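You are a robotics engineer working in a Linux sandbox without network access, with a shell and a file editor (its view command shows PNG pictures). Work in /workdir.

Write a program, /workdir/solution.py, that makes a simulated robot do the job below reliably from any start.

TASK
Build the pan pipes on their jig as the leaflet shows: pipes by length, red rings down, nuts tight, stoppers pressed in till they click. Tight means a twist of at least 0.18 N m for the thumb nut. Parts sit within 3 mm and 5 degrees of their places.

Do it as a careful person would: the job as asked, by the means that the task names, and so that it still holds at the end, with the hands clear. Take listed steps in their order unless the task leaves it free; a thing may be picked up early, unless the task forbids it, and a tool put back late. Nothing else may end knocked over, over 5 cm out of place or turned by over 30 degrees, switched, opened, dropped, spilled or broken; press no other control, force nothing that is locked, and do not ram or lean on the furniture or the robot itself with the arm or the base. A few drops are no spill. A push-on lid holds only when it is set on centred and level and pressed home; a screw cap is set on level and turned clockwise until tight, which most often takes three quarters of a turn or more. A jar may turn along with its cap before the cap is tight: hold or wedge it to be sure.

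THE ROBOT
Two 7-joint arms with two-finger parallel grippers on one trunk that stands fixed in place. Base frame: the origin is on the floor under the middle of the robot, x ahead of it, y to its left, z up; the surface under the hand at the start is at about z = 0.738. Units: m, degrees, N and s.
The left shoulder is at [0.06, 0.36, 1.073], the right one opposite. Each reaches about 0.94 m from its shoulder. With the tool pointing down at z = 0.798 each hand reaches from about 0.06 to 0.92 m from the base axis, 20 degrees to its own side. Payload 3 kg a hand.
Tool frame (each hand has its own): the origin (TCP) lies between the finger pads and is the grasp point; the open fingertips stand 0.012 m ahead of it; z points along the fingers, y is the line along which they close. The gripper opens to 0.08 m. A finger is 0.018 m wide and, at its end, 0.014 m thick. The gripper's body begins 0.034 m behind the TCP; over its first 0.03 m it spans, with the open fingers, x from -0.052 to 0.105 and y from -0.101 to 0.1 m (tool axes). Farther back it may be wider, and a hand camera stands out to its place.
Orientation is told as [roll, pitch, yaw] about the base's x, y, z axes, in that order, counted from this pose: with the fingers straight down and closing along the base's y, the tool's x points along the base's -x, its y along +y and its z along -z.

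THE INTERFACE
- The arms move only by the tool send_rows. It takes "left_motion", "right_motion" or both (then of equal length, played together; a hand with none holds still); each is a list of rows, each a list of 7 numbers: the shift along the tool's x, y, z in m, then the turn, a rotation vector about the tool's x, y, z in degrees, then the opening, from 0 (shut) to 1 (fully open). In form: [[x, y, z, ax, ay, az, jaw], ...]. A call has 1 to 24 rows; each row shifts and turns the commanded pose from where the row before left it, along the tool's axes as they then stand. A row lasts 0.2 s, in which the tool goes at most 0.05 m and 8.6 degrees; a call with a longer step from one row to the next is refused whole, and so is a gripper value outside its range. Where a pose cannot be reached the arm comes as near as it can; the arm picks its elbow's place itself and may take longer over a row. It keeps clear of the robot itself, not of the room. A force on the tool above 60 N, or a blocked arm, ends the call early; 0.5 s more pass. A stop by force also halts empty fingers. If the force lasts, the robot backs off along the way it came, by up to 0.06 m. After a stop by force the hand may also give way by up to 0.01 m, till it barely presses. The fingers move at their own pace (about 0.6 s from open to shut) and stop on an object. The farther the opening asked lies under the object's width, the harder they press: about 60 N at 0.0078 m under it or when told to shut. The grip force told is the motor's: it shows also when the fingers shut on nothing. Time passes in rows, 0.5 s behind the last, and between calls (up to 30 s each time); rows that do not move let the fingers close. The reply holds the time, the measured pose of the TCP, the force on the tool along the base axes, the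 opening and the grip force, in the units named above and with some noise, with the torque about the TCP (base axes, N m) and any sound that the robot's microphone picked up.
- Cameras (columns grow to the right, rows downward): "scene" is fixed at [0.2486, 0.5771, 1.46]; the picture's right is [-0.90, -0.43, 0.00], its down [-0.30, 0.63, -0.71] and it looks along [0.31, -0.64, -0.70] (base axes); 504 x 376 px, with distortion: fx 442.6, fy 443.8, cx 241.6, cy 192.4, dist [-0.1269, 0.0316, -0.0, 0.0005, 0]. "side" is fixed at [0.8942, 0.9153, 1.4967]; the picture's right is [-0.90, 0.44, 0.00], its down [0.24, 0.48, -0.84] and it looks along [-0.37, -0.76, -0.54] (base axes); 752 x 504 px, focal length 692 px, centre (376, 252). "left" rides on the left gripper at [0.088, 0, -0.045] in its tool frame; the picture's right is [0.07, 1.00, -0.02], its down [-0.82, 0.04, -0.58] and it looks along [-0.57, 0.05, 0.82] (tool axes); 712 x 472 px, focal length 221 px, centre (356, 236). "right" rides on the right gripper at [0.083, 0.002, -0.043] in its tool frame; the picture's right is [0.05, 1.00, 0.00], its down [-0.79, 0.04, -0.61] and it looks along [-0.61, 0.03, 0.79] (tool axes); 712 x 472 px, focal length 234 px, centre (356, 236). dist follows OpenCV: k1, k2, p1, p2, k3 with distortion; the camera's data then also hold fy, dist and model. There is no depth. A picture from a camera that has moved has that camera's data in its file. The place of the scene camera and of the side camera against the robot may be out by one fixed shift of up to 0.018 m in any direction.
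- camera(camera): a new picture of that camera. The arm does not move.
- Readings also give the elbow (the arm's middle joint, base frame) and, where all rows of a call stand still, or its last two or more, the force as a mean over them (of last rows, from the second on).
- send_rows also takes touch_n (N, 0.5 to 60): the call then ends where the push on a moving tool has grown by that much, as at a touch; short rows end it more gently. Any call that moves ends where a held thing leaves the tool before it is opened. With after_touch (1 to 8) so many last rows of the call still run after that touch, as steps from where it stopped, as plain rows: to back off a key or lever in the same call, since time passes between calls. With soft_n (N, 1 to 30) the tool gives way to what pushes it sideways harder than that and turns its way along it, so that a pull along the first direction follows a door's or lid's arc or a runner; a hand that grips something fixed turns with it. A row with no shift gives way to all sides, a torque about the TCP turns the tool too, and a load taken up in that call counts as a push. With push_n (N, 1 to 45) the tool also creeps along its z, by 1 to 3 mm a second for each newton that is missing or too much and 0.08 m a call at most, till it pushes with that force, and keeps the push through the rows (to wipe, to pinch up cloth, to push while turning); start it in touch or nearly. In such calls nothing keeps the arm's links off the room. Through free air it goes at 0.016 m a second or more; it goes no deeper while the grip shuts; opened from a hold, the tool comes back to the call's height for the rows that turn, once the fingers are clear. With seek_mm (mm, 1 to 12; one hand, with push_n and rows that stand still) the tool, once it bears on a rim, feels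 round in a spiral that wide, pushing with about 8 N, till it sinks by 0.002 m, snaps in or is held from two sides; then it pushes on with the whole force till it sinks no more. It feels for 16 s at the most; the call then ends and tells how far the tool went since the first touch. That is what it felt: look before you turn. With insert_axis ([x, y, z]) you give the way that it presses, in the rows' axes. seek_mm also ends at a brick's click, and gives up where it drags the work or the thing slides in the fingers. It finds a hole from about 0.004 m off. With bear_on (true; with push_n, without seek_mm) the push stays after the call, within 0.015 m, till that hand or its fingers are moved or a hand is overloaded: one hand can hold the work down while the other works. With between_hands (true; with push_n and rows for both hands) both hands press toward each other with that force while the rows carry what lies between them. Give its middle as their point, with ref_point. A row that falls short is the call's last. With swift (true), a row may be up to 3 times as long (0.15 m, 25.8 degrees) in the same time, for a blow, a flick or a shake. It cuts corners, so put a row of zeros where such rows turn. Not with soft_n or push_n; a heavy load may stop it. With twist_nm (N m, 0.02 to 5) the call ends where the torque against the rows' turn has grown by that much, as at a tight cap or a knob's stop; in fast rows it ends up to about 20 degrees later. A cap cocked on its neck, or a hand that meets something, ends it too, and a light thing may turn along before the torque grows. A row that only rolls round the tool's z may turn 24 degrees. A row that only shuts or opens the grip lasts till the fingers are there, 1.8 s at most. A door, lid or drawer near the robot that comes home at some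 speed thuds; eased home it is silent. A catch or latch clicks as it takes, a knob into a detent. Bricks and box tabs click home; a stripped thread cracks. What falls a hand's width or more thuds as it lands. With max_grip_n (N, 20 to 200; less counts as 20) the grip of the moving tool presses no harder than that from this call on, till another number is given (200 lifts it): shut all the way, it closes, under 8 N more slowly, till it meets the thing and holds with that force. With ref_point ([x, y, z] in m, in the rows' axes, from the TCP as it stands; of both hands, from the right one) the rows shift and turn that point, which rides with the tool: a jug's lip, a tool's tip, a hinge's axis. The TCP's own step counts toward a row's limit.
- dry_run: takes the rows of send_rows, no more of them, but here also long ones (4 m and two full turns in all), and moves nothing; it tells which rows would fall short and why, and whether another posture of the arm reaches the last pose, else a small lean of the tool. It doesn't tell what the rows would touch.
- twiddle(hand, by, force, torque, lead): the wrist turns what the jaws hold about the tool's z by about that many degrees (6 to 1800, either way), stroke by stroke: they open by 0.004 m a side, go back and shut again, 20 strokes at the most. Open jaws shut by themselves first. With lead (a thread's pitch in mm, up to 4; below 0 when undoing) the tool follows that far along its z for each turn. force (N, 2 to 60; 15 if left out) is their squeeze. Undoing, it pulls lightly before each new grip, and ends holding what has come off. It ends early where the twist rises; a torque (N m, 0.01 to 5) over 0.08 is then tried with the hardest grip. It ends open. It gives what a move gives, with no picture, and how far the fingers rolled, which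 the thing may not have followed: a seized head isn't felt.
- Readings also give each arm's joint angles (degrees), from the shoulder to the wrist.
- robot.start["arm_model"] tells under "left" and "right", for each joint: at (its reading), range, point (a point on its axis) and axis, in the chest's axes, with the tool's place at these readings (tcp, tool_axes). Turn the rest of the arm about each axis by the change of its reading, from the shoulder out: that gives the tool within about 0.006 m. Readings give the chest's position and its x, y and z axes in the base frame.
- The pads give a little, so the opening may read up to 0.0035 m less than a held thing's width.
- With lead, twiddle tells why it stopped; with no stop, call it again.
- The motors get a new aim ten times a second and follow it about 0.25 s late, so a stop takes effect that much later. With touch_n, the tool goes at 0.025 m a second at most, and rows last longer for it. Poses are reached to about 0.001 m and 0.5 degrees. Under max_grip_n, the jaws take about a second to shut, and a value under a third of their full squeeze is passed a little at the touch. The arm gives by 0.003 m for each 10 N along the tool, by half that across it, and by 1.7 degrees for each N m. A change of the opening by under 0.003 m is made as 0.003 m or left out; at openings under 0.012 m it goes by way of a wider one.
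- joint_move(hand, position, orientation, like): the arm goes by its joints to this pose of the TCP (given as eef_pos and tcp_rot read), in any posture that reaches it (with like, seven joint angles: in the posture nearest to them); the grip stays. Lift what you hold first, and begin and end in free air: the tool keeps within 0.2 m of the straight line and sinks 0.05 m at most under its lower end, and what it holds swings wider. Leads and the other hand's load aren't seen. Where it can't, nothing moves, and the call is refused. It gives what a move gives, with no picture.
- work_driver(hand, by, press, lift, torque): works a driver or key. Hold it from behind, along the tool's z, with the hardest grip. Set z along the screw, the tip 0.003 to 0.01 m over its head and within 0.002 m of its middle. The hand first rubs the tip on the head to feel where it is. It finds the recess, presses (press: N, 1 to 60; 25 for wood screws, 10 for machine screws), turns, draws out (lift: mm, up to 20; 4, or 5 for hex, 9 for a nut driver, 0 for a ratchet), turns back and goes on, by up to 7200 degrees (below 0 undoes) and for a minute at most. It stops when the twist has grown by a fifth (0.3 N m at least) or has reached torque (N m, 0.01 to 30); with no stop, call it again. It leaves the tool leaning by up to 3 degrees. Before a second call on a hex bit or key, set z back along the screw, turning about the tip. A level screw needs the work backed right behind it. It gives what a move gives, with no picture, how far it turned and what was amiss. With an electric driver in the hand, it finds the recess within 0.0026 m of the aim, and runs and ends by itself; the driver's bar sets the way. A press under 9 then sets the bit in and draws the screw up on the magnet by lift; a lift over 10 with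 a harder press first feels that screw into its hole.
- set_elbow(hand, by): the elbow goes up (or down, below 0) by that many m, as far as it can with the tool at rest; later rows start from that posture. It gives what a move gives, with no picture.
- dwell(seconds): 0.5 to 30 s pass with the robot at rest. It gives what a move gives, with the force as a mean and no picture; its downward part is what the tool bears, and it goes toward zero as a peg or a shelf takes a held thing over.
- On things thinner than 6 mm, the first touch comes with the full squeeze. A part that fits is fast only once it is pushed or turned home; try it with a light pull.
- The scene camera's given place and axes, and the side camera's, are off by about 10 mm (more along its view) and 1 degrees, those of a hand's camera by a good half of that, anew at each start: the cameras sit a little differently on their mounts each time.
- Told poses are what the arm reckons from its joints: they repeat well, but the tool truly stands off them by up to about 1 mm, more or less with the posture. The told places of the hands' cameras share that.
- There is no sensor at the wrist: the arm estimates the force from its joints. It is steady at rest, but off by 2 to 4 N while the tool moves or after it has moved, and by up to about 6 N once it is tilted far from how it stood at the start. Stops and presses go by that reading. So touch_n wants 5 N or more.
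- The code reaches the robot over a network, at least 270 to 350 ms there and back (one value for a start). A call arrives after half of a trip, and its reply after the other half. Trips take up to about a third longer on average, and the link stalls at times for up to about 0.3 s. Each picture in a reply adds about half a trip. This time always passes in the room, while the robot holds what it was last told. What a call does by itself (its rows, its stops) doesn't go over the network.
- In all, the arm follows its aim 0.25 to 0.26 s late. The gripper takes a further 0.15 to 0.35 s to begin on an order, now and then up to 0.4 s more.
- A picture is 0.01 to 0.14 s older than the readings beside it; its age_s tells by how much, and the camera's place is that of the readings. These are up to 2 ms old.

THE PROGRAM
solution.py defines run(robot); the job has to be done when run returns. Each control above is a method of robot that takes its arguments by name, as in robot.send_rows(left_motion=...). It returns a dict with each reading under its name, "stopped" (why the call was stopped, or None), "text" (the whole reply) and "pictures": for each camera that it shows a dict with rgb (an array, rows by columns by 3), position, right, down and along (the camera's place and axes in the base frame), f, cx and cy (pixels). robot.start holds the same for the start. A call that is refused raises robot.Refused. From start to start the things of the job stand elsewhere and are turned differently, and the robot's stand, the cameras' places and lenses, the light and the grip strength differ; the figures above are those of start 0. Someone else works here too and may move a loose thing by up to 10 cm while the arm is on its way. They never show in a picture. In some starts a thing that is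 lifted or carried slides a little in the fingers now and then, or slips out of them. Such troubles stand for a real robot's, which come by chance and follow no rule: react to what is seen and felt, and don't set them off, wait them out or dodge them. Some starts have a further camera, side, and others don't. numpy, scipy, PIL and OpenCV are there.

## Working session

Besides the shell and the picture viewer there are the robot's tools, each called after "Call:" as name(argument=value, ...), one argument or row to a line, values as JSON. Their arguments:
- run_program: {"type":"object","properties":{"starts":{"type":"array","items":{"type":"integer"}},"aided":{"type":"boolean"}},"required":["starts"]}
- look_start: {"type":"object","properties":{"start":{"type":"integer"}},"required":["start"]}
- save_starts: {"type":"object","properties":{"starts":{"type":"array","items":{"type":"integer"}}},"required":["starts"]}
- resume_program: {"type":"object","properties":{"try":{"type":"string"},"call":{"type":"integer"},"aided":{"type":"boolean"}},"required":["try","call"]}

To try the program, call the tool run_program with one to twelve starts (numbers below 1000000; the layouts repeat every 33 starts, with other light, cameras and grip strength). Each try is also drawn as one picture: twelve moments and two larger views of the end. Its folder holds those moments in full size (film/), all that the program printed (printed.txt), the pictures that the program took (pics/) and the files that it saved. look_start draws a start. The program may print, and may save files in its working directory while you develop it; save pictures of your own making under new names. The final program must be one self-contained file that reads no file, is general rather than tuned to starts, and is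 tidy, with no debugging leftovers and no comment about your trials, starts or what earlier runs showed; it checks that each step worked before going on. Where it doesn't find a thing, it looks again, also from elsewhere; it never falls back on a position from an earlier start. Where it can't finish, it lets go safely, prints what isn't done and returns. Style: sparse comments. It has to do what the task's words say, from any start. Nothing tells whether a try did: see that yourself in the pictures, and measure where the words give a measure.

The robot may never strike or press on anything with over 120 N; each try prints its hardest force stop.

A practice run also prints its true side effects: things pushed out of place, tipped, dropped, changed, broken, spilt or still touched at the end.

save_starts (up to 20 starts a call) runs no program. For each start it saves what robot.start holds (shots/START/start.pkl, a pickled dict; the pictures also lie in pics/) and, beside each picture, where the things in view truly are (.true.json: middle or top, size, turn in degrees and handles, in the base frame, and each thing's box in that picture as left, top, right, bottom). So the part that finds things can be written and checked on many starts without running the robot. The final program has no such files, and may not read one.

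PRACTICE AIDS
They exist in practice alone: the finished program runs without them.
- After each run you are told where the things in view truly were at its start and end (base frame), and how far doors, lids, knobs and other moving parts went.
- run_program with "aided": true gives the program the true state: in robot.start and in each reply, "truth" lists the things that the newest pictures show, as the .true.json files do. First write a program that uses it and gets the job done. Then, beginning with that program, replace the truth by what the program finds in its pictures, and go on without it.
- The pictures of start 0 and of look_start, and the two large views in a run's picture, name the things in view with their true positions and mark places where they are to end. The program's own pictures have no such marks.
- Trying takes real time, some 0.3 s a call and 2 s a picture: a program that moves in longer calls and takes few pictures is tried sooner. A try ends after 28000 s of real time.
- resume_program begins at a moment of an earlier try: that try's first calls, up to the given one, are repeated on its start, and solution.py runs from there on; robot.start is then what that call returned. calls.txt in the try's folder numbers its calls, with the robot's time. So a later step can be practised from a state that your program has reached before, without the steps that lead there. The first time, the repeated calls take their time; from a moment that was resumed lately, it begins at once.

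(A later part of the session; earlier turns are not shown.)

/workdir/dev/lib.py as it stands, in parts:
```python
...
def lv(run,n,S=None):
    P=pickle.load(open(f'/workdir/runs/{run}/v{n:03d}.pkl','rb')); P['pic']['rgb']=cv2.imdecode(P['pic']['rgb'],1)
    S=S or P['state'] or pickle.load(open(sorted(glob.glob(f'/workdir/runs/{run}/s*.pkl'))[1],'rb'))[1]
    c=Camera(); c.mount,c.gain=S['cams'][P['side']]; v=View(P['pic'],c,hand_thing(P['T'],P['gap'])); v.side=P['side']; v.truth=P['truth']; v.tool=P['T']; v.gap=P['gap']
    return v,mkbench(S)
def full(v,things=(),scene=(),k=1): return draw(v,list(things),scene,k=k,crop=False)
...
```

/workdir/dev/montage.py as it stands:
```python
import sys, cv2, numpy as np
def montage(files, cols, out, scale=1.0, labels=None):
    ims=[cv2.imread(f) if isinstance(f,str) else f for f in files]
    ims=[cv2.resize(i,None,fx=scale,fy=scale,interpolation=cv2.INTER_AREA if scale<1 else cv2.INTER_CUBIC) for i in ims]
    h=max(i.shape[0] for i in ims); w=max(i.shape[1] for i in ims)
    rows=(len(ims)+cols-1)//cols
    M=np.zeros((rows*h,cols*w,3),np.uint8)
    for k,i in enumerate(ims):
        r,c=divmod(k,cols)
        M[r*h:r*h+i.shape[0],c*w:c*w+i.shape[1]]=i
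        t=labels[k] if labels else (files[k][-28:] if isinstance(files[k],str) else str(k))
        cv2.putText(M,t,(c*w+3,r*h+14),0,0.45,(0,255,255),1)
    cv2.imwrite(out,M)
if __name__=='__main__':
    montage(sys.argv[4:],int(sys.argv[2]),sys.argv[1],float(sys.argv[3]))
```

Call:
run_program(
  starts=[31,42,56,32],
)

```text
start 31: the program ran to its end; ended at 2437 s after 1255 calls; force stops 0; side effects: none; picture: runs/032_start31/film.png
truly, at the start (base frame, m): post band middle [0.451, 0.144, 0.784], turned 86.0 degrees; plain band middle [0.502, -0.209, 0.761], turned -81.0 degrees; cane pipe middle [0.729, -0.247, 0.852], turned 37.0 degrees; cane pipe middle [0.653, -0.255, 0.84], turned 69.0 degrees; cane pipe middle [0.656, 0.245, 0.831], turned 100.0 degrees; cane pipe middle [0.615, 0.315, 0.817], turned -176.0 degrees; cane pipe middle [0.739, -0.337, 0.81], turned 162.0 degrees; cane pipe middle [0.558, 0.324, 0.8], turned -87.0 degrees; cane pipe middle [0.589, 0.257, 0.794], turned -107.0 degrees; cane pipe middle [0.658, -0.355, 0.789], turned 9.0 degrees; thumb nut middle [0.531, 0.239, 0.754], turned 100.0 degrees; thumb nut middle [0.617, -0.305, 0.754], turned -38.0 degrees; pipe stopper middle [0.554, 0.155, 0.756], turned -154.0 degrees; pipe stopper middle [0.551, 0.112, 0.756], turned 58.0 degrees; pipe stopper middle [0.561, 0.073, 0.756], turned 111.0 degrees; pipe stopper middle [0.536, -0.021, 0.756], turned -162.0 degrees
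truly, at the end (base frame, m): post band middle [0.659, -0.01, 0.81], turned 99.0 degrees; plain band middle [0.659, -0.009, 0.821], turned -81.0 degrees; cane pipe middle [0.646, 0.073, 0.874], turned 156.0 degrees; cane pipe middle [0.65, 0.05, 0.862], turned -146.0 degrees; cane pipe middle [0.654, 0.026, 0.853], turned 160.0 degrees; cane pipe middle [0.657, 0.002, 0.839], turned -129.0 degrees; cane pipe middle [0.661, -0.021, 0.832], turned -169.0 degrees; cane pipe middle [0.665, -0.045, 0.822], turned -11.0 degrees; cane pipe middle [0.668, -0.069, 0.816], turned -45.0 degrees; cane pipe middle [0.672, -0.092, 0.811], turned 9.0 degrees; thumb nut middle [0.68, -0.144, 0.834], turned 29.0 degrees; thumb nut middle [0.638, 0.124, 0.834], turned 50.0 degrees; pipe stopper middle [0.654, 0.026, 0.938], turned -89.0 degrees; pipe stopper middle [0.665, -0.045, 0.876], turned -87.0 degrees; pipe stopper middle [0.668, -0.069, 0.864], turned -90.0 degrees; pipe stopper middle [0.661, -0.021, 0.896], turned -90.0 degrees
fit the pipe 6: no free way for the right arm
The pan pipes are built.

start 42: the program ran to its end; ended at 2134 s after 1038 calls; force stops 0; side effects: none; picture: runs/032_start42/film.png
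truly, at the start (base frame, m): post band middle [0.481, 0.152, 0.791], turned -94.0 degrees; plain band middle [0.451, -0.181, 0.769], turned 88.0 degrees; cane pipe middle [0.683, -0.293, 0.857], turned -8.0 degrees; cane pipe middle [0.592, -0.331, 0.846], turned 10.0 degrees; cane pipe middle [0.588, -0.282, 0.837], turned -79.0 degrees; cane pipe middle [0.724, 0.232, 0.823], turned 26.0 degrees; cane pipe middle [0.694, 0.27, 0.816], turned -159.0 degrees; cane pipe middle [0.646, -0.351, 0.806], turned 83.0 degrees; cane pipe middle [0.614, 0.308, 0.8], turned -105.0 degrees; cane pipe middle [0.627, 0.225, 0.796], turned -87.0 degrees; thumb nut middle [0.526, 0.224, 0.761], turned -21.0 degrees; thumb nut middle [0.404, -0.233, 0.756], turned 63.0 degrees; pipe stopper middle [0.602, 0.176, 0.764], turned 123.0 degrees; pipe stopper middle [0.505, 0.133, 0.764], turned -44.0 degrees; pipe stopper middle [0.515, 0.029, 0.764], turned 82.0 degrees; pipe stopper middle [0.576, -0.004, 0.764], turned -147.0 degrees
truly, at the end (base frame, m): post band middle [0.647, -0.03, 0.816], turned -94.0 degrees; plain band middle [0.648, -0.03, 0.827], turned 86.0 degrees; cane pipe middle [0.654, 0.05, 0.878], turned 109.0 degrees; cane pipe middle [0.651, 0.027, 0.867], turned -22.0 degrees; cane pipe middle [0.65, 0.004, 0.858], turned -78.0 degrees; cane pipe middle [0.649, -0.019, 0.844], turned 122.0 degrees; cane pipe middle [0.647, -0.042, 0.838], turned -85.0 degrees; cane pipe middle [0.645, -0.066, 0.827], turned 86.0 degrees; cane pipe middle [0.643, -0.088, 0.822], turned -37.0 degrees; cane pipe middle [0.641, -0.112, 0.817], turned -11.0 degrees; thumb nut middle [0.637, -0.162, 0.839], turned 13.0 degrees; thumb nut middle [0.657, 0.101, 0.839], turned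 112.0 degrees; pipe stopper middle [0.651, 0.027, 0.959], turned -84.0 degrees; pipe stopper middle [0.647, -0.042, 0.9], turned 5.0 degrees; pipe stopper middle [0.654, 0.05, 0.982], turned -84.0 degrees; pipe stopper middle [0.649, -0.019, 0.914], turned -95.0 degrees
The pan pipes are built.

start 56: the program ran to its end; ended at 1978 s after 934 calls; force stops 0; side effects: pp pipe2 on the floor; picture: runs/032_start56/film.png
truly, at the start (base frame, m): post band middle [0.558, 0.122, 0.775], turned -81.0 degrees; plain band middle [0.605, -0.235, 0.75], turned -71.0 degrees; cane pipe middle [0.759, -0.354, 0.841], turned -163.0 degrees; cane pipe middle [0.752, 0.277, 0.83], turned -21.0 degrees; cane pipe middle [0.855, -0.349, 0.821], turned 116.0 degrees; cane pipe middle [0.763, 0.246, 0.807], turned 17.0 degrees; cane pipe middle [0.753, -0.277, 0.801], turned 130.0 degrees; cane pipe middle [0.677, 0.223, 0.79], turned -4.0 degrees; cane pipe middle [0.847, -0.265, 0.785], turned 34.0 degrees; cane pipe middle [0.689, 0.292, 0.78], turned -110.0 degrees; thumb nut middle [0.619, 0.202, 0.746], turned 18.0 degrees; thumb nut middle [0.68, -0.294, 0.746], turned 48.0 degrees; pipe stopper middle [0.594, 0.168, 0.748], turned 91.0 degrees; pipe stopper middle [0.664, 0.107, 0.748], turned 72.0 degrees; pipe stopper middle [0.63, 0.056, 0.751], turned 76.0 degrees; pipe stopper middle [0.654, -0.009, 0.751], turned -53.0 degrees
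truly, at the end (base frame, m): post band middle [0.728, -0.023, 0.784], turned -81.0 degrees; plain band middle [0.718, -0.024, 0.781], turned -81.0 degrees; cane pipe middle [0.676, 0.051, 0.773], turned -43.0 degrees; cane pipe middle [0.452, -0.287, 0.002], turned -71.0 degrees; cane pipe middle [0.855, -0.349, 0.821], turned 116.0 degrees; cane pipe middle [0.763, 0.246, 0.807], turned 17.0 degrees; cane pipe middle [0.753, -0.277, 0.801], turned 130.0 degrees; cane pipe middle [0.677, 0.223, 0.79], turned -4.0 degrees; cane pipe middle [0.847, -0.265, 0.785], turned 34.0 degrees; cane pipe middle [0.689, 0.292, 0.78], turned -110.0 degrees; thumb nut middle [0.687, 0.104, 0.777], turned 103.0 degrees; thumb nut middle [0.726, -0.156, 0.777], turned -79.0 degrees; pipe stopper middle [0.594, 0.168, 0.748], turned 91.0 degrees; pipe stopper middle [0.664, 0.107, 0.748], turned 72.0 degrees; pipe stopper middle [0.635, 0.062, 0.748], turned -28.0 degrees; pipe stopper middle [0.654, -0.009, 0.751], turned -53.0 degrees
fit the pipe 2: no free way for the left arm
fit the pipe 2: the pipe 2 slipped out of the fingers
fit the pipe 2: no free way for the left arm
fit the pipe 2: no pipe 2 is within reach
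fit the pipe 2: no pipe 2 is within reach
fit the pipe 2: the grip missed the pipe 2
fit the pipe 2: the fingers were stopped on the way to the pipe 2
fit the pipe 2: the fingers were stopped on the way to the pipe 2
fit the pipe 2: no pipe 2 is within reach
fit the pipe 2: the grip missed the pipe 2
fit the pipe 2: the grip missed the pipe 2
fit the pipe 2: the grip missed the pipe 2
Not done: fit the pipe 2; fit the pipe 3; fit the pipe 4; fit the pipe 5; fit the pipe 6; fit the pipe 7; fit the pipe 8; fit the stopper of pipe 1; fit the stopper of pipe 2; fit the stopper of pipe 3; fit the stopper of pipe 4; fit the stopper of pipe 5; fit the stopper of pipe 6; fit the stopper of pipe 7; fit the stopper of pipe 8

start 32: the program ran to its end; ended at 2493 s after 1323 calls; force stops 0; side effects: none; picture: runs/032_start32/film.png
truly, at the start (base frame, m): post band middle [0.363, 0.214, 0.775], turned 88.0 degrees; plain band middle [0.434, -0.112, 0.757], turned -80.0 degrees; cane pipe middle [0.5, 0.31, 0.842], turned 129.0 degrees; cane pipe middle [0.545, 0.41, 0.831], turned 160.0 degrees; cane pipe middle [0.666, -0.196, 0.823], turned 140.0 degrees; cane pipe middle [0.594, -0.25, 0.81], turned -73.0 degrees; cane pipe middle [0.604, 0.322, 0.803], turned -111.0 degrees; cane pipe middle [0.569, -0.166, 0.793], turned -42.0 degrees; cane pipe middle [0.502, 0.368, 0.788], turned 134.0 degrees; cane pipe middle [0.65, -0.14, 0.783], turned -113.0 degrees; thumb nut middle [0.458, 0.336, 0.75], turned -134.0 degrees; thumb nut middle [0.542, -0.214, 0.75], turned -169.0 degrees; pipe stopper middle [0.416, 0.237, 0.752], turned 106.0 degrees; pipe stopper middle [0.484, 0.19, 0.752], turned 119.0 degrees; pipe stopper middle [0.435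, 0.143, 0.752], turned -103.0 degrees; pipe stopper middle [0.434, 0.104, 0.752], turned 89.0 degrees
truly, at the end (base frame, m): post band middle [0.579, 0.08, 0.803], turned 100.0 degrees; plain band middle [0.578, 0.08, 0.813], turned -80.0 degrees; cane pipe middle [0.564, 0.158, 0.863], turned 129.0 degrees; cane pipe middle [0.569, 0.136, 0.852], turned -104.0 degrees; cane pipe middle [0.573, 0.113, 0.843], turned -116.0 degrees; cane pipe middle [0.576, 0.091, 0.83], turned -117.0 degrees; cane pipe middle [0.581, 0.069, 0.824], turned -52.0 degrees; cane pipe middle [0.585, 0.047, 0.814], turned -43.0 degrees; cane pipe middle [0.589, 0.025, 0.808], turned -134.0 degrees; cane pipe middle [0.592, 0.002, 0.804], turned -113.0 degrees; thumb nut middle [0.556, 0.205, 0.825], turned -52.0 degrees; thumb nut middle [0.602, -0.046, 0.825], turned 25.0 degrees; pipe stopper middle [0.576, 0.091, 0.897], turned -71.0 degrees; pipe stopper middle [0.585, 0.047, 0.865], turned -89.0 degrees; pipe stopper middle [0.581, 0.069, 0.884], turned -71.0 degrees; pipe stopper middle [0.569, 0.136, 0.941], turned -71.0 degrees
fit the stopper of pipe 8: the stopper does not go in
The pan pipes are built.
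```

```bash
cd /workdir/dev; ./sm 032_start56; ./sm 032_start42 | head -6;  ./sm 032_start31 | grep '!'; ./sm 032_start32 | grep '!'; cat lg | head -20; grep -n "TROUBLE" ../runs/032_start56/log.txt | cut -c1-120 | head -5
```

```text
#0 0s find work:
#41 86s fit post band: [r1 c12] d4.7 rub ok.62
#71 177s fit plain band: [r1 c11] ok.62
#95 218s fit right nut: [r1 c8] d5.8 w.16 w.25 w.12 w.02 w.29
#201 425s fit left nut: [l1 c25 rest nut] [l1 c8] d10.8 noi d5.6 w.13 w.30
#339 684s fit pipe 1: [r1 c8] d20.0 d19.9 d19.6 d19.6 d19.4 noi MISSED MISSED d60.1 noi d60.7 noi d6.1 ok.68
#416 822s fit pipe 2: [l1 c22] !'no free way for the left arm') [l1 c26] !'the pipe 2 slipped out of the fingers')** [l1 c26] !'no free way for the left arm')********** [l1 c24 rest pipe 2] sw25 [r1 c19] <thud> GONE********** [None] !'no pipe 2 is within reach')********** [None] !'no pipe 2 is within reach')**** [r0 c52 rest pip
1978.3 #934 END real 2398s
#0 0s find work:
#41 85s fit post band:********** [r1 c10] ok.65
#120 277s fit plain band: [r1 c7] ok.65
#144 319s fit right nut: [l1 c6] d11.7 noi d11.3 noi d5.4 w.12 w.30
#262 543s fit left nut:**** [r0 c21 rest nut] [r0 c21] sw-27 d5.9 w.14 w.15 w.20 w.01 w.48
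#400 811s fit pipe 1: [r1 c4] ok.70
#777 1449s fit pipe 6: [r1 c21] !'no free way for the right arm') [l1 c27] ok.71
#1044 2036s fit stop 8: [l0 c46 rest stopper] MISSED sw26 [r0 c12] sw-31 d9.1 d9.2 noi sw-32 d9.1 d9.1 noi sw-33 d9.2 d9.2 noi sw-34 d8.6 d8.6 noi sw-35 d9.7 d9.6 noi sw-36 d9.4 d9.3 noi sw-37 d9.4 d9.4 noi sw-38 d9.0 d9.0 noi sw-39 d9.1 d9.1 noi sw-40 d9.0 d9.0 noi !'the stopper does not go in') [r0 c14] sw-30 d8.3 d8.2 noi sw-
#!/bin/bash
# lg RUN FROMCALL TOCALL [all]
awk -v a=$2 -v b=$3 -v all=$4 '{n=substr($2,2)+0; if(n>=a&&n<=b&&(all!=""||$3!=".")) print}' /workdir/runs/$1/log.txt | tr -s ' ' | cut -c1-${W:-210}
541: 861.7 #434 TROUBLE NoWay('no free way for the left arm') 
571: 921.2 #462 TROUBLE Slip('the pipe 2 slipped out of the fingers') 
604: 973.1 #489 TROUBLE NoWay('no free way for the left arm') 
719:1203.1 #602 TROUBLE Trouble('no pipe 2 is within reach') 
774:1323.3 #654 TROUBLE Trouble('no pipe 2 is within reach') 
```

```bash
cd /workdir/dev; W=190 ./lg 032_start56 339 560 | grep -v "fold\|look v.*look_at\|search \[\]" | cut -d' ' -f3- | head -120
```

```text
#339 STEP fit the pipe 1 real 977s
#339 PLAN 0s ('right', 'pipe 1', 1, 'cost 8', 'at', [-330.0, -51.0, 101.0], '[758.8 -354.0 928.3 | -6.4 -18.0 0.0]', 'open 28.9', 'build', '[749.2 63.1 947.5 | 8.5 -18.0 0.0]')
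#345 look v043 right observe
#348 look v044 right observe
#351 descend left 0.7 off [-0.29 -0.86]
#351 reached True [ 0.24 0.16 -0.03 0. 0. -0. ]
#353 picked gap 16.0 of 16.9
#357 look v045 right follow_load
#357 load moved [ 0.39 0.05 1.2 -0.66 -0.2 0.22] tip [-0.23 2.35 1.39] score [0.58 0.46] 
#357 work moved True [ 0.77 0.02 1.42 0. 0. -0.17] 0.66 
#360 look v046 right follow_load
#360 load moved [ 0.09 0.1 0.27 0.19 0.25 -0.07] tip [ 0.89 -0.58 0.02] score [0.57 0.33] 
#360 work moved True [ 0.01 0.18 0.12 0. 0. -0.01] 0.67 
#364 descend left 20.0 off [0.11 0.55]
#368 descend left 19.9 off [6.31 0.85]
#372 descend left 19.6 off [-5.49 -0.65]
#376 descend left 19.6 off [ 0.91 -3.85]
#380 descend left 19.4 off [-0.49 4.95]
#381 inserted False [ 0.3 -0.52 64.85 0.41 1.35 -0. ]
#384 look v047 right follow_load
#384 load moved [ 0.24 0.27 0.68 0.12 2.56 -0.07] tip [ 8.28 -0.17 -2.13] score [0.57 0.3 ] 
#384 work moved True [-0.05 0.21 0.26 0. 0. 0.18] 0.65 
#386 MISSED [748.7 63.4 1017.7 | 8.6 -20.6 -0.4] [748.7 63.8 1025.8 | 8.9 -21.1 -0.7] [ 25.2 42.1 11.7 69.4 -21.6 51.5 34.8] 16 right_grasp_force: 22.2 right_joint angles: [25.2, 42.1
#387 look v048 right follow_load
#387 load moved [ 0.06 -0.44 0.15 0.4 -1.86 -0.13] tip [-5.8 -1.85 2.25] score [0.5 0.25] 
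#387 work moved True [-0.16 0.11 -0.01 0. 0. -0.01] 0.65 
#388 MISSED [748.5 63.6 1012.8 | 8.4 -18.8 0.1] [748.8 63.1 1016.0 | 8.7 -18.8 -0.0] [ 24.6 43.7 12.5 67.7 -20.1 53.4 33.5] 64 right_grasp_force: 23.2 right_joint angles: [24.6, 43.7,
#391 descend left 60.1 off [-0.43 0.36]
#392 inserted False [ 0.75 3.19 65.27 0.89 0.02 -0. ]
#395 look v049 right follow_load
#395 load moved [-0.32 0.02 -0.93 0.13 -1.88 -0.06] tip [-6.32 -0.46 0.99] score [0.65 0.41] 
#395 work moved True [ 0.18 0.08 -0.03 0. 0. -0.05] 0.66 
#398 look v050 right follow_load
#398 load moved [ 0.04 0.17 0.12 0.03 -0.16 -0.01] tip [-0.47 0.08 0.28] score [0.69 0.52] 
#398 work moved True [-0.08 -0.08 0.24 0. 0. 0.03] 0.66 
#402 descend left 60.7 off [-0.71 -0.19]
#403 inserted False [ 0.52 -0.42 64.71 -0.03 -0.15 -0. ]
#406 look v051 right follow_load
#406 load moved [-0.06 -0.05 -0.2 -0.05 0.24 0.02] tip [ 0.69 0.14 -0.43] score [0.7 0.4] 
#406 work moved True [ 0.03 0.01 -0.16 0. 0. -0.01] 0.65 
#409 look v052 right follow_load
#409 load moved [-0.3 -0.04 -0.98 -0.01 0.16 0. ] tip [ 0.2 -0. -1.13] score [0.68 0.41] 
#409 work moved True [-0.13 0.02 0.13 0. 0. 0.02] 0.67 
#413 descend left 6.1 off [0. 0.31]
#413 inserted True [-0.51 -0.92 6.09 -0.53 0.32 0. ]
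#416 look v053 right fit_part
#416 seated pipe 1 0.68 
#416 STEP fit the pipe 2 real 1227s
#416 PLAN 0s ('left', 'pipe 2', 1, 'cost 22', 'at', [291.0, -138.0, 90.0], '[751.3 277.4 915.7 | -6.4 0.0 0.0]', 'open 28.9', 'build', '[752.0 40.7 936.9 | 83.5 0.0 0.0]')
#422 look v054 left observe
#425 look v055 left observe
#428 descend left 0.1 off [0.05 0.39]
#428 reached True [-0.21 -0.83 -1.34 0. 0. -0. ]
#430 picked gap 16.8 of 16.9
#434 look v056 left follow_load
#434 load moved [ 0. 0.5 0.28 -0.09 -0.05 -0. ] tip [-0.14 0.78 0.28] score [0.51 0.51] 
#434 work moved True [-0.02 -0.72 -0.93 0. 0. 0.12] 0.71 
#434 TROUBLE NoWay('no free way for the left arm') 
#440 look v057 left follow_load
#440 load moved [-0. -0.38 0.17 0.03 0.2 -0. ] tip [ 0.62 -0.47 0.17] score [0.57 0.57] 
#443 look v058 left follow_load
#443 load moved [ 0. -0. -0.01 0. -0.1 0. ] tip [-0.32 -0.01 -0.01] score [0.57 0.57] 
#446 descend left -0.2 off [-0.84 -0.09]
#451 PLAN 0s ('left', 'pipe 2', 1, 'cost 26', 'at', [291.0, -139.0, 88.0], '[752.1 277.3 914.4 | -51.4 0.0 0.0]', 'open 28.9', 'build', '[752.6 40.7 935.9 | 83.6 0.0 0.0]')
#454 look v059 left observe
#457 look v060 left observe
#460 descend left -0.3 off [ 1.02 -0.05]
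#460 reached True [ 0.15 2.07 0.84 0. 0. -0. ]
#462 TROUBLE Slip('the pipe 2 slipped out of the fingers') 
#474 FOUND pipe 2 [290, -136, 90] yaw 0 tilt 0
#474 search [('pipe 2', 1, [290.0, -136.0, 90.0])] missing []
#474 PLAN 0s ('left', 'pipe 2', 1, 'cost 26', 'at', [290.0, -136.0, 90.0], '[749.6 276.7 915.7 | -36.4 0.0 0.0]', 'open 28.9', 'build', '[752.6 40.7 935.9 | 83.6 0.0 0.0]')
#477 look v063 left observe
#480 look v064 left observe
#483 descend left 0.3 off [0.22 0.52]
#483 reached True [ 0.08 -0.59 -1.36 0. 0. -0. ]
#485 picked gap 16.8 of 16.9
#489 look v065 left follow_load
#489 load moved [-0. 0.31 0.09 0.38 -0.22 0. ] tip [-0.69 -0.84 0.08] score [0.5 0.5] 
#489 work moved True [-0.16 0.19 -0.47 0. 0. 0.02] 0.71 
#489 TROUBLE NoWay('no free way for the left arm') 
#495 look v066 left follow_load
#495 load moved [ 0. -0.17 -0.21 0.09 0.18 0. ] tip [ 0.55 -0.44 -0.21] score [0.46 0.4 ] 
#498 look v067 left follow_load
#498 load moved [-0. -0. 0. -0.03 -0.03 -0. ] tip [-0.09 0.08 0. ] score [0.46 0.43] 
descend left 0.0 off [0.06 0.33]
search [('pipe 3', 1, [-340.0, -147.0, 81.0]), ('pipe 5', 1, [-253.0, -57.0, 61.0]), ('pipe 6', 1, [249.0, -57.0, 51.0]), ('pipe 4', 1, [258.0, -145.0, 67.0]), ('pipe 7', 1, [-25
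PLAN 4s ('left', 'pipe 2', 1, 'cost 24', 'at', [292.0, -135.0, 90.0], '[748.8 278.0 905.7 | -21.4 -18.0 0.0]', 'open 28.9', 'rest', '[646.5 -257.3 905.7 | -51.4 -18.0 -0.0]')
look v078 left observe
look v079 left observe
descend left 0.5 off [-0.06 0.15]
reached True [ 1.37 1.71 -0.55 0. 0. -0. ]
picked gap 17.2 of 16.9
SWING 25 [ 35. 63. 23. 48. -23. 55. 2.]
look v080 left follow_load
load moved [ 0.08 0.2 0.25 0.25 -0.85 -0.09] tip [-2.28 -0.58 0.99] score [0.67 0.45] 
SWING 25 [ 35. 63. 23. 47. -23. 56. 2.]
look v081 left follow_load
load moved [-0.1 -0.13 -0.32 -0.01 0.17 0. ] tip [ 0.38 -0.1 -0.46] score [0.65 0.45] 
SWING 25 [ 35. 63. 23. 47. -23. 56. 2.]
```

View /workdir/runs/032_start56/film.png

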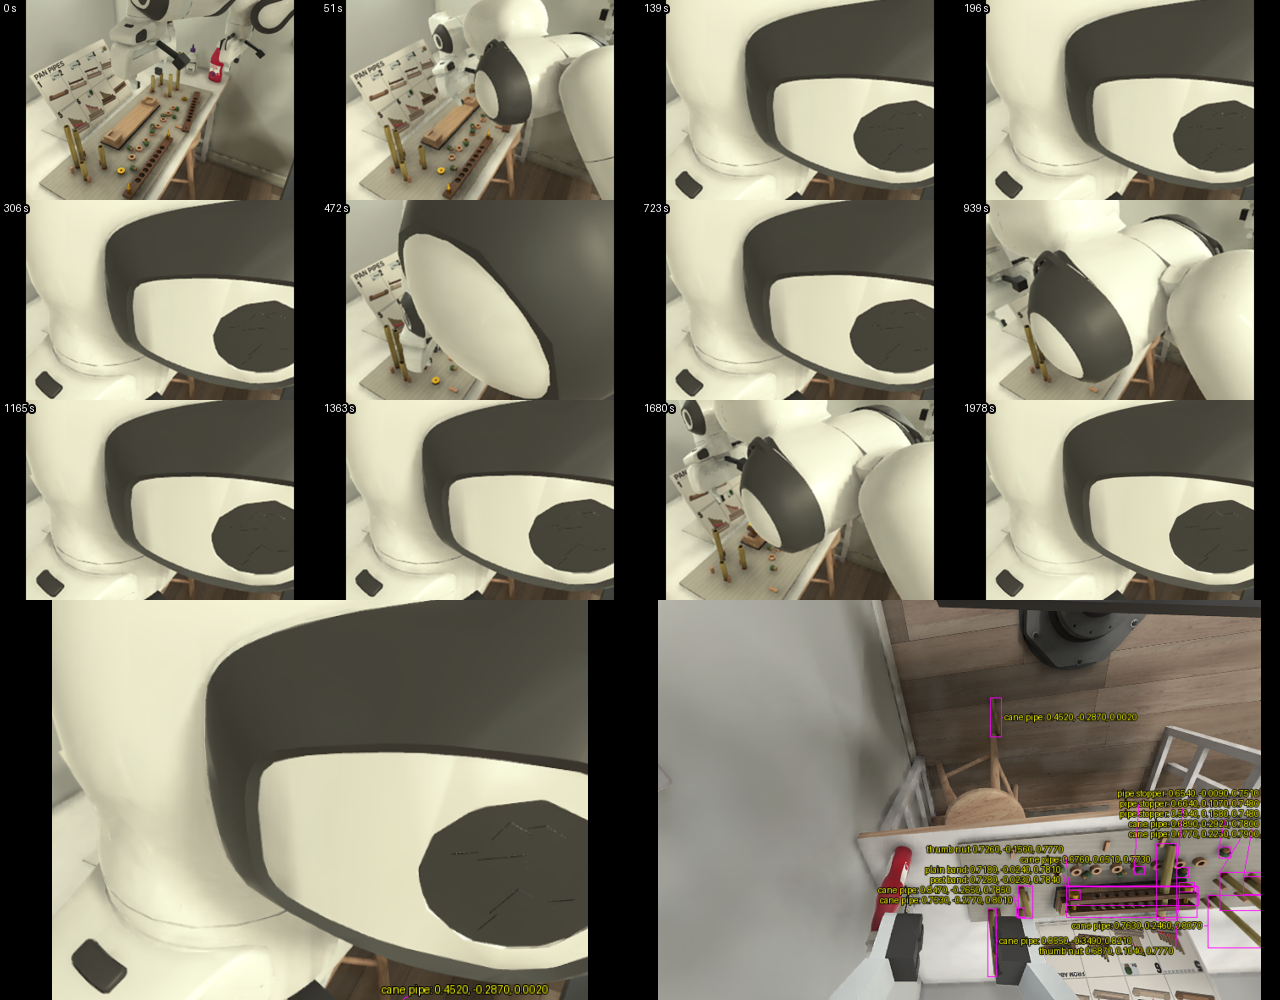

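```bash
cd /workdir/dev; W=170 ./lg 032_start56 546 580 a | grep -v "fold\|search \[\]" | cut -d' ' -f2- | head -50; W=150 ./lg 032_start56 409 416 a | cut -d' ' -f3-; cat > t87.py <<'E'
from lib import *
ims=[]
for n in map(int,sys.argv[2:]):
    v,b=lv(sys.argv[1],n); ims.append(full(v,b.built[1:]+b.held,b.things,k=.6))
montage(ims,3,'m.png')
E
python3 t87.py 032_start56 53 56 65 80 81 82 83 84 85
```

```text
#546 . l 4 [747. 278.5 939.5] [-21.4, -17.7, 0.0] F [0.2, -0.2, -0.8] Tz 0.11 gap 28.8 0.1 
#547 . l 1 [746.6 278.7 937.6] [-21.4, -18.4, 0.1] F [0.5, 0.2, -1.1] Tz 0.07 gap 28.8 0.1 
#548 . l 14 {'touch_n': 6} [746.8 279.2 905.7] [-21.4, -18.4, 0.1] F [0.0, 0.3, 0.3] Tz 0.13 gap 28.8 0.1 
#548 descend left 0.5 off [-0.06 0.15]
#548 reached True [ 1.37 1.71 -0.55 0. 0. -0. ]
#549 . l 3 {'max_grip_n': 28} [746.6 279.1 905.5] [-21.4, -18.4, 0.1] F [-0.2, 0.2, 0.4] Tz 0.14 gap 17.2 23.4 
#550 . l 5 [746.6 279.5 943.2] [-21.4, -18.4, 0.1] F [1.2, -0.1, -2.7] Tz 0.16 gap 17.2 23.8 
#550 picked gap 17.2 of 16.9
#552 . l 24 [ 707.2 68.8 1035.6] [-33.2, -18.2, 0.1] F [-0.3, -0.7, -1.1] Tz 0.22 gap 17.2 23.7 
#553 . l 24 [ 654.9 -210.7 998.8] [-48.7, -17.9, 0.1] F [0.2, 0.1, 0.5] Tz 0.15 gap 17.2 23.3 
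#554 . l 10 [ 646.2 -257.8 937.3] [-51.4, -17.7, 0.4] F [-0.8, -1.0, -0.4] Tz 0.12 gap 17.2 23.1 
#554 SWING 25 [ 35. 63. 23. 48. -23. 55. 2.]
#555 look v080 left follow_load
#555 load moved [ 0.08 0.2 0.25 0.25 -0.85 -0.09] tip [-2.28 -0.58 0.99] score [0.67 0.45] 
#557 . l 4 [ 646.2 -256.8 937.6] [-51.3, -17.0, 0.4] F [-0.4, -1.1, -0.2] Tz 0.19 gap 17.2 23.0 
#557 SWING 25 [ 35. 63. 23. 47. -23. 56. 2.]
#558 look v081 left follow_load
#558 load moved [-0.1 -0.13 -0.32 -0.01 0.17 0. ] tip [ 0.38 -0.1 -0.46] score [0.65 0.45] 
#560 . l 4 [ 646.2 -256.8 937.7] [-51.3, -17.0, 0.4] F [-0.4, -1.1, -0.3] Tz 0.19 gap 17.2 23.8 
#560 SWING 25 [ 35. 63. 23. 47. -23. 56. 2.]
#561 . l 16 {'touch_n': 6} [ 646.3 -256.7 905.6] [-51.3, -17.0, 0.4] F [-0.5, -1.0, 2.6] Tz 0.15 gap 17.2 23.2 
#561 descend left -0.4 off [0.01 0.48]
#562 . l 2 [ 646.8 -257. 902.7] [-51.3, -17.0, 0.4] F [0.0, -0.9, -0.8] Tz 0.15 gap 23.2 0.1 
#563 . l 5 [ 646.5 -257.5 934.8] [-51.4, -17.0, 0.3] F [1.7, -1.1, -2.2] Tz 0.19 gap 23.2 0.1 
#563 PLAN 0s ('right', 'pipe 2', 1, 'cost 19', 'at', [-218.0, 45.0, 90.0], '[646.5 -257.3 905.7 | 8.6 -18.0 -0.0]', 'open 28.9', 'build', '[752.4 40.5 925.5 | 98.6
#565 . l 23 [ 469.8 169.3 1100.9] [-0.1, 0.0, 0.0] F [0.6, -1.6, 0.2] Tz 0.08 gap 23.2 0.0 thud, thud, thud 
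#566 . l 0 {'hand': 'left', 'position': [0.335, 0.45, 1.0998228584553542], 'orientation': [0.0, 0.0, 0.0], 'like': [-18, -50, 0, 156, 0, 75, -18]} [ 334.9 450.1 11
#568 . r 22 [ 646.4 -257.9 1020.8] [8.5, -17.8, -0.2] F [-0.3, 1.4, 0.8] Tz -0.15 gap 28.0 0.1 
#569 look v082 right observe
#569 GONE [('pipe 2', [-226.0, 42.0, 90.0])]
#569 reached False [-7.97 -2.25 0. 0. 0. -0. ]
#571 . r 10 [ 644. -318.3 1007.8] [0.2, 30.1, 0.0] F [-1.0, 0.5, -1.7] Tz -0.04 gap 79.8 0.0 
#572 look v083 right look_at
#574 . r 12 [ 746.7 -236.4 1021.9] [0.0, 16.4, -0.2] F [-1.2, -0.5, -0.9] Tz -0.07 gap 79.8 0.0 
#575 look v084 right look_at
#577 . r 12 [ 616.5 -139.7 1008.1] [-0.1, 30.1, 0.0] F [-1.9, 0.0, -1.4] Tz -0.2 gap 79.8 0.1 
#578 look v085 right look_at
#580 . r 16 [ 761.5 -345.7 1023.8] [0.2, 15.3, -0.1] F [0.5, 1.1, -0.9] Tz -0.01 gap 79.8 0.0 
#409 look v052 right follow_load
#409 load moved [-0.3 -0.04 -0.98 -0.01 0.16 0. ] tip [ 0.2 -0. -1.13] score [0.68 0.41] 
#409 work moved True [-0.13 0.02 0.13 0. 0. 0.02] 0.67 
#410 . r 4 [ 748. 63. 1011.] [8.4, -16.7, 0.4] F [0.3, 0.7, 0.7] Tz 0.01 gap 16.4 24.5 
#411 . r 1 [ 747. 63.6 1010.5] [8.5, -17.1, 0.2] F [-1.5, 0.3, -0.1] Tz 0.06 gap 16.4 24.1 
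#412 . r 22 {'touch_n': 6} [747.4 63.6 956.8] [8.0, -17.8, 0.0] F [-0.6, 1.5, 1.5] Tz -0.13 gap 16.4 24.4 row 19 (right hand): the force on the
#413 . r 8 {'touch_n': 8} [747.5 63.7 956.8] [8.0, -17.7, 0.0] F [-0.7, 1.3, 1.4] Tz -0.13 gap 16.4 24.7 row 6 (right hand): the force on the t
#413 descend left 6.1 off [0. 0.31]
#413 inserted True [-0.51 -0.92 6.09 -0.53 0.32 0. ]
#414 . r 2 [747.5 63.8 956.8] [8.1, -17.3, -0.3] F [-0.5, 1.5, 0.8] Tz -0.14 gap 22.4 0.0 
#415 . r 5 [747.1 63.5 988.3] [8.1, -17.3, -0.3] F [-0.9, 0.6, -0.2] Tz 0.0 gap 22.4 0.1 
#416 look v053 right fit_part
#416 seated pipe 1 0.68 
#416 STEP fit the pipe 2 real 1227s
#416 PLAN 0s ('left', 'pipe 2', 1, 'cost 22', 'at', [291.0, -138.0, 90.0], '[751.3 277.4 915.7 | -6.4 0.0 0.0]', 'open 28.9', 'build', '[752.0 
```

View /workdir/dev/m.png

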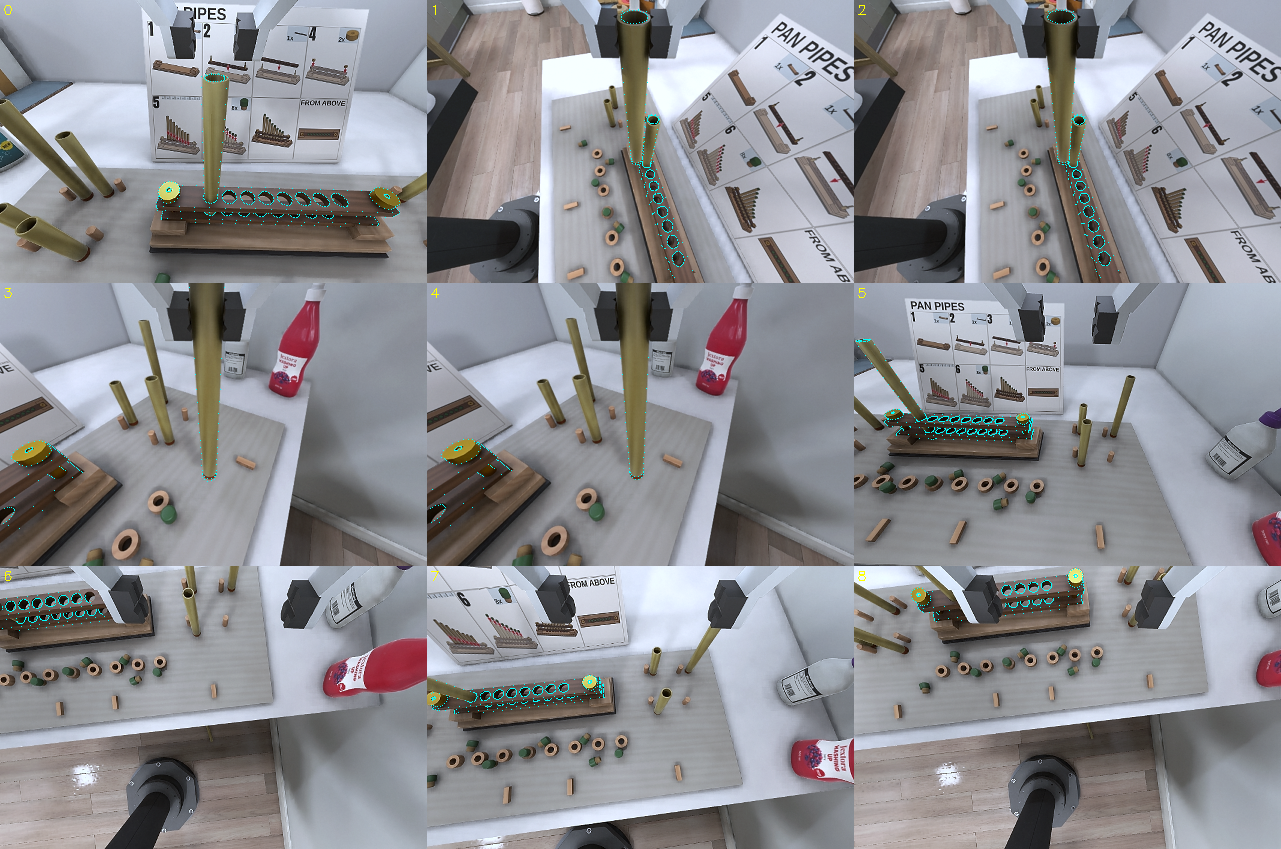

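```bash
cd /workdir/dev; export OMP_NUM_THREADS=1; W=330 ./lg 032_start56 361 368 a | grep ' \. ' | cut -d' ' -f4-;  W=330 ./lg 032_start56 399 402 a | grep ' \. ' | cut -d' ' -f4-; grep -n "def \|pickle" ../src/z_debug.py | head -40; ls ../runs/032_start56 | grep '^s' | tr '\n' ' '; for r in $(cd ../runs; ls -d 02[0-8]_* 01[4-9]_*); do ./sm $r 2>/dev/null | grep -o "rest pipe [0-9]\][^]]*\][^[]*" | sed "s/^/$r /" | cut -c1-90; done
```

```text
. r 4 [ 748.4 64. 1012.1] [8.6, -18.0, -0.6] F [0.0, 1.4, 1.5] Tz 0.02 gap 16.0 23.3 
. r 1 [ 749.1 63.3 1009.7] [8.6, -17.9, -0.6] F [-0.7, 0.2, 1.4] Tz 0.04 gap 16.0 22.3 
. r 23 {'touch_n': 6} [749.3 64.5 971.9] [8.6, -18.2, -0.5] F [-0.9, 0.4, 1.4] Tz 0.14 gap 16.0 22.7 row 15 (right hand): the force on the tool changed by as much as 
. r 12 {'touch_n': 8} [749.2 64.3 971.5] [8.6, -18.2, -0.6] F [0.5, 0.5, 0.9] Tz 0.08 gap 16.0 22.1 row 6 (right hand): the force on the tool changed by as much as 
. r 1 [749.2 64.2 974.8] [8.6, -18.2, -0.5] F [-0.3, 1.1, 0.8] Tz -0.04 gap 16.0 21.7 
. r 5 [755.7 64.9 975.5] [8.6, -16.1, -0.5] F [0.1, 0.8, -0.5] Tz 0.01 gap 16.0 21.9 
. r 13 {'touch_n': 6} [754.4 64.9 971.4] [8.6, -16.1, -0.5] F [-1.6, 1.2, 0.3] Tz 0.0 gap 16.0 22.6 row 6 (right hand): the force on the tool changed by as much as 
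. r 12 {'touch_n': 8} [755.4 64.6 971.4] [8.6, -16.2, -0.5] F [0.5, 0.8, 0.5] Tz -0.06 gap 16.0 21.5 row 6 (right hand): the force on the tool changed by as much as 
. r 4 [ 749.7 63.2 1013. ] [8.4, -16.8, 0.4] F [-0.4, 1.2, 3.4] Tz 0.11 gap 16.4 24.4 
. r 1 [ 749.2 63.6 1012.7] [8.5, -17.0, 0.2] F [-0.7, 0.1, 6.4] Tz 0.11 gap 16.4 24.5 
. r 23 {'touch_n': 6} [ 749.2 63.4 1012.8] [8.4, -16.7, 0.4] F [-1.0, 0.9, 1.6] Tz 0.13 gap 16.4 24.9 row 5 (right hand): the force on the tool changed by as much as 
. r 23 {'touch_n': 8} [ 748.8 63.5 1012.7] [8.4, -16.7, 0.4] F [0.0, 1.6, 2.2] Tz 0.11 gap 16.4 24.3 row 6 (right hand): the force on the tool changed by as much as 
1:import pickle as _pk, time as _tm, base64 as _b64, traceback as _tb
5:def _log(*a): print('%6.1f #%d' % (_D['t'], _D['calls']), *a, file=open('log.txt', 'a'))
6:def _p(T): return '[%.1f %.1f %.1f | %.1f %.1f %.1f]' % (*T[:3, 3], *angles(T))
7:def _d(a, b): s = inv(a) @ b; return np.r_[s[:3, 3], Rotation.from_matrix(s[:3, :3]).as_rotvec(degrees=True)]
8:def _state(j):
15:def _drop(r, name, k):
32:    def __init__(s, r): s.r, s.start, s.Refused = r, r.start, r.Refused
33:    def __getattr__(s, name):
34:        def call(**k):
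49:def _wrap(cls, name, before=None, after=None):
51:    def g(s, *a, **k):
57:def _look(arm, m, v):
62:def _true(t):
83:def _swing(arm):
90:def fit(*a, **k):
93:def calibrate(*a):
97:def _att(s, name, step, errors):
100:    def g():
118:def _bi2(s, move, seat):
125:def _st(s):
139:def run(robot):
s0000.pkl s0041.pkl s0071.pkl s0095.pkl s0201.pkl s0339.pkl s0416.pkl solution.py 014_start1 rest pipe 4] [r1 c18] M
014_start10 rest pipe 2] MISSED sw54 [r1 c11] sw66 d5.9 sw53
014_start14 rest pipe 8] [r1 c12] d5.0
014_start14 rest pipe 1] [l1 c11] d4.6
014_start17 rest pipe 5] [l1 c3 rest pipe 7] sw27 
014_start17 rest pipe 1] [r1 c8 rest pipe 4] 
018_start10 rest pipe 2] [r1 c11] !'the grip missed the nut') 
018_start17 rest pipe 5] [l1 c3 rest pipe 7] 
018_start17 rest pipe 1] [r1 c7 rest pipe 4] sw-26 
018_start2 rest pipe 6] [r1 c12] sw-36 d4.5 sw-40 w.18 w.27 w.36
018_start5 rest pipe 6] GONE nop*** [r1 c13] sw-35 d6.2 sw-36 w-.01 w.00 w-.01 w.00 w-.02 
019_start13 rest pipe 2] MISSED [r1 c9] ok.63
019_start15 rest pipe 4] [r1 c6 rest pipe 3] 
019_start15 rest pipe 8] [r1 c11] sw-29 ok.61
019_start6 rest pipe 3] [l1 c6] d5.1 w.01 w-.02 w-.02 w.02 w.36
019_start6 rest pipe 6] [r1 c10] sw-43 <thud> !'the pipe 6 slipped out of the fingers') F*
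019_start8 rest pipe 8] [r1 c4 rest pipe 4] F 
019_start9 rest pipe 4] [r1 c14] sw-47 ok.56
023_start1 rest pipe 4] [r1 c15] !'the pipe 4 slipped out of the fingers')** 
023_start1 rest pipe 5] sw-32 d-2.1 sw-38 [r0 c13 rest pipe 5] F sw-62 
023_start1 rest pipe 6] [r0 c15 rest pipe 6] sw-57 
023_start1 rest pipe 8] [r1 c10] !'the pipe 8 slipped out of the fingers')**** 
023_start1 rest pipe 8] GONE********** [r0 c24 rest pipe 8] GONE********** 
023_start1 rest pipe 8] sw-68 d-1.6 [r0 c19 rest pipe 8] sw-35 
023_start10 rest pipe 4] sw35 [r1 c14] F ok.67
023_start10 rest pipe 5] d11.7 !'the fingers were stopped on the way to the pipe 5') [r0 c
023_start10 rest pipe 5] [r0 c19 rest pipe 5] !'the pipe 5 slipped out of the fingers')***
023_start10 rest pipe 8] [r0 c28 rest pipe 7] d-1.7 
023_start10 rest pipe 7] [r1 c10] 
023_start14 rest pipe 3] sw28 d21.9 !'the fingers were stopped on the way to the pipe 3') 
023_start14 rest pipe 3] sw27 [l0 c24 rest pipe 3] sw32 
023_start14 rest pipe 6] GONE**** [r1 c5 rest pipe 6] 
023_start14 rest pipe 4] [l0 c19 rest pipe 4] <thud> sw43 
023_start14 rest pipe 5] sw-56 [r1 c9] sw-34 !'the pipe 5 slipped out of the fingers') F**
023_start14 rest pipe 6] d4.1 !'the fingers were stopped on the way to the pipe 6') [l0 c3
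023_start14 rest pipe 6] d1.6 <thud> d32.0 !'something is in the way under the pipe 6') d-
023_start14 rest pipe 8] d-2.2 sw-39 d17.3 [l0 c15 rest pipe 8] GONE**** 
023_start14 rest pipe 8] d9.4 !'the fingers were stopped on the way to the pipe 8') [l0 c1
023_start14 rest pipe 8] [l0 c27 rest pipe 8] d7.2 !'the fingers were stopped on the wa
023_start17 rest pipe 5] d-2.4 sw27 [r0 c15 rest pipe 5] sw-54 
023_start17 rest pipe 7] [r1 c10] sw-26 !'the pipe 7 slipped out of the fingers') F**** 
023_start17 rest pipe 7] d-1.8 [l0 c19 rest pipe 7] d1.6 
023_start18 rest pipe 4] [r1 c16] !'the pipe 4 slipped out of the fingers') F**** 
023_start18 rest pipe 8] [l0 c14 rest pipe 4] MISSED 
023_start18 rest pipe 4] d6.0 !'the fingers were stopped on the way to the pipe 4') MISSED
023_start18 rest pipe 6] d-2.4 d-2.1 [l0 c17 rest pipe 6] sw79 
023_start18 rest pipe 7] sw38 [r1 c7] F sw-29 ok.60
023_start2 rest pipe 2] [r1 c9] F MISSED sw-31 d56.1 noi sw-30 ok.50
023_start2 rest pipe 7] d16.0 !'the fingers were stopped on the way to the pipe 7') MISSED
024_start15 rest pipe 3] [r1 c17] GONE 
024_start15 rest pipe 5] [r1 c22] d5.1 w.00 w-.01 w.00 w-.01 w.00 w-.01 w.01 w.00 w-.01 w.
024_start15 rest pipe 4] MISSED [l1 c8] MISSED w-.17 w.27 w.23 w.42
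024_start18 rest pipe 5] [l1 c18] d5.1 w-.02 w-.02 w.01 w-.08 w-.11 w.10 w.24 w.38
025_start9 rest pipe 3] sw30 [l1 c41 rest plain band] sw31 
026_start11 rest pipe 1] [r1 c34 rest plain band] sw-32 
026_start13 rest pipe 5] sw41 [r1 c13] F sw-30 ok.67
026_start18 rest pipe 4] [r1 c16] sw-56 ok.56
026_start18 rest pipe 5] F [r1 c15] sw-47 ok.57
028_start18 rest pipe 4] [r1 c16] MISSED sw-56 ok.53
028_start18 rest pipe 5] [r1 c15] sw-50 ok.60
028_start47 rest pipe 8] [r1 c21 rest nut] 
028_start47 rest pipe 3] [r1 c14] sw-40 ok.52
028_start68 rest pipe 6] MISSED sw-53 [r1 c15] sw-32 d11.5 noi sw-30 d11.0 noi sw-30 d11.1
028_start76 rest pipe 2] !'the pipe 2 slipped out of the fingers')** [r1 c5 rest pipe 2] 
```

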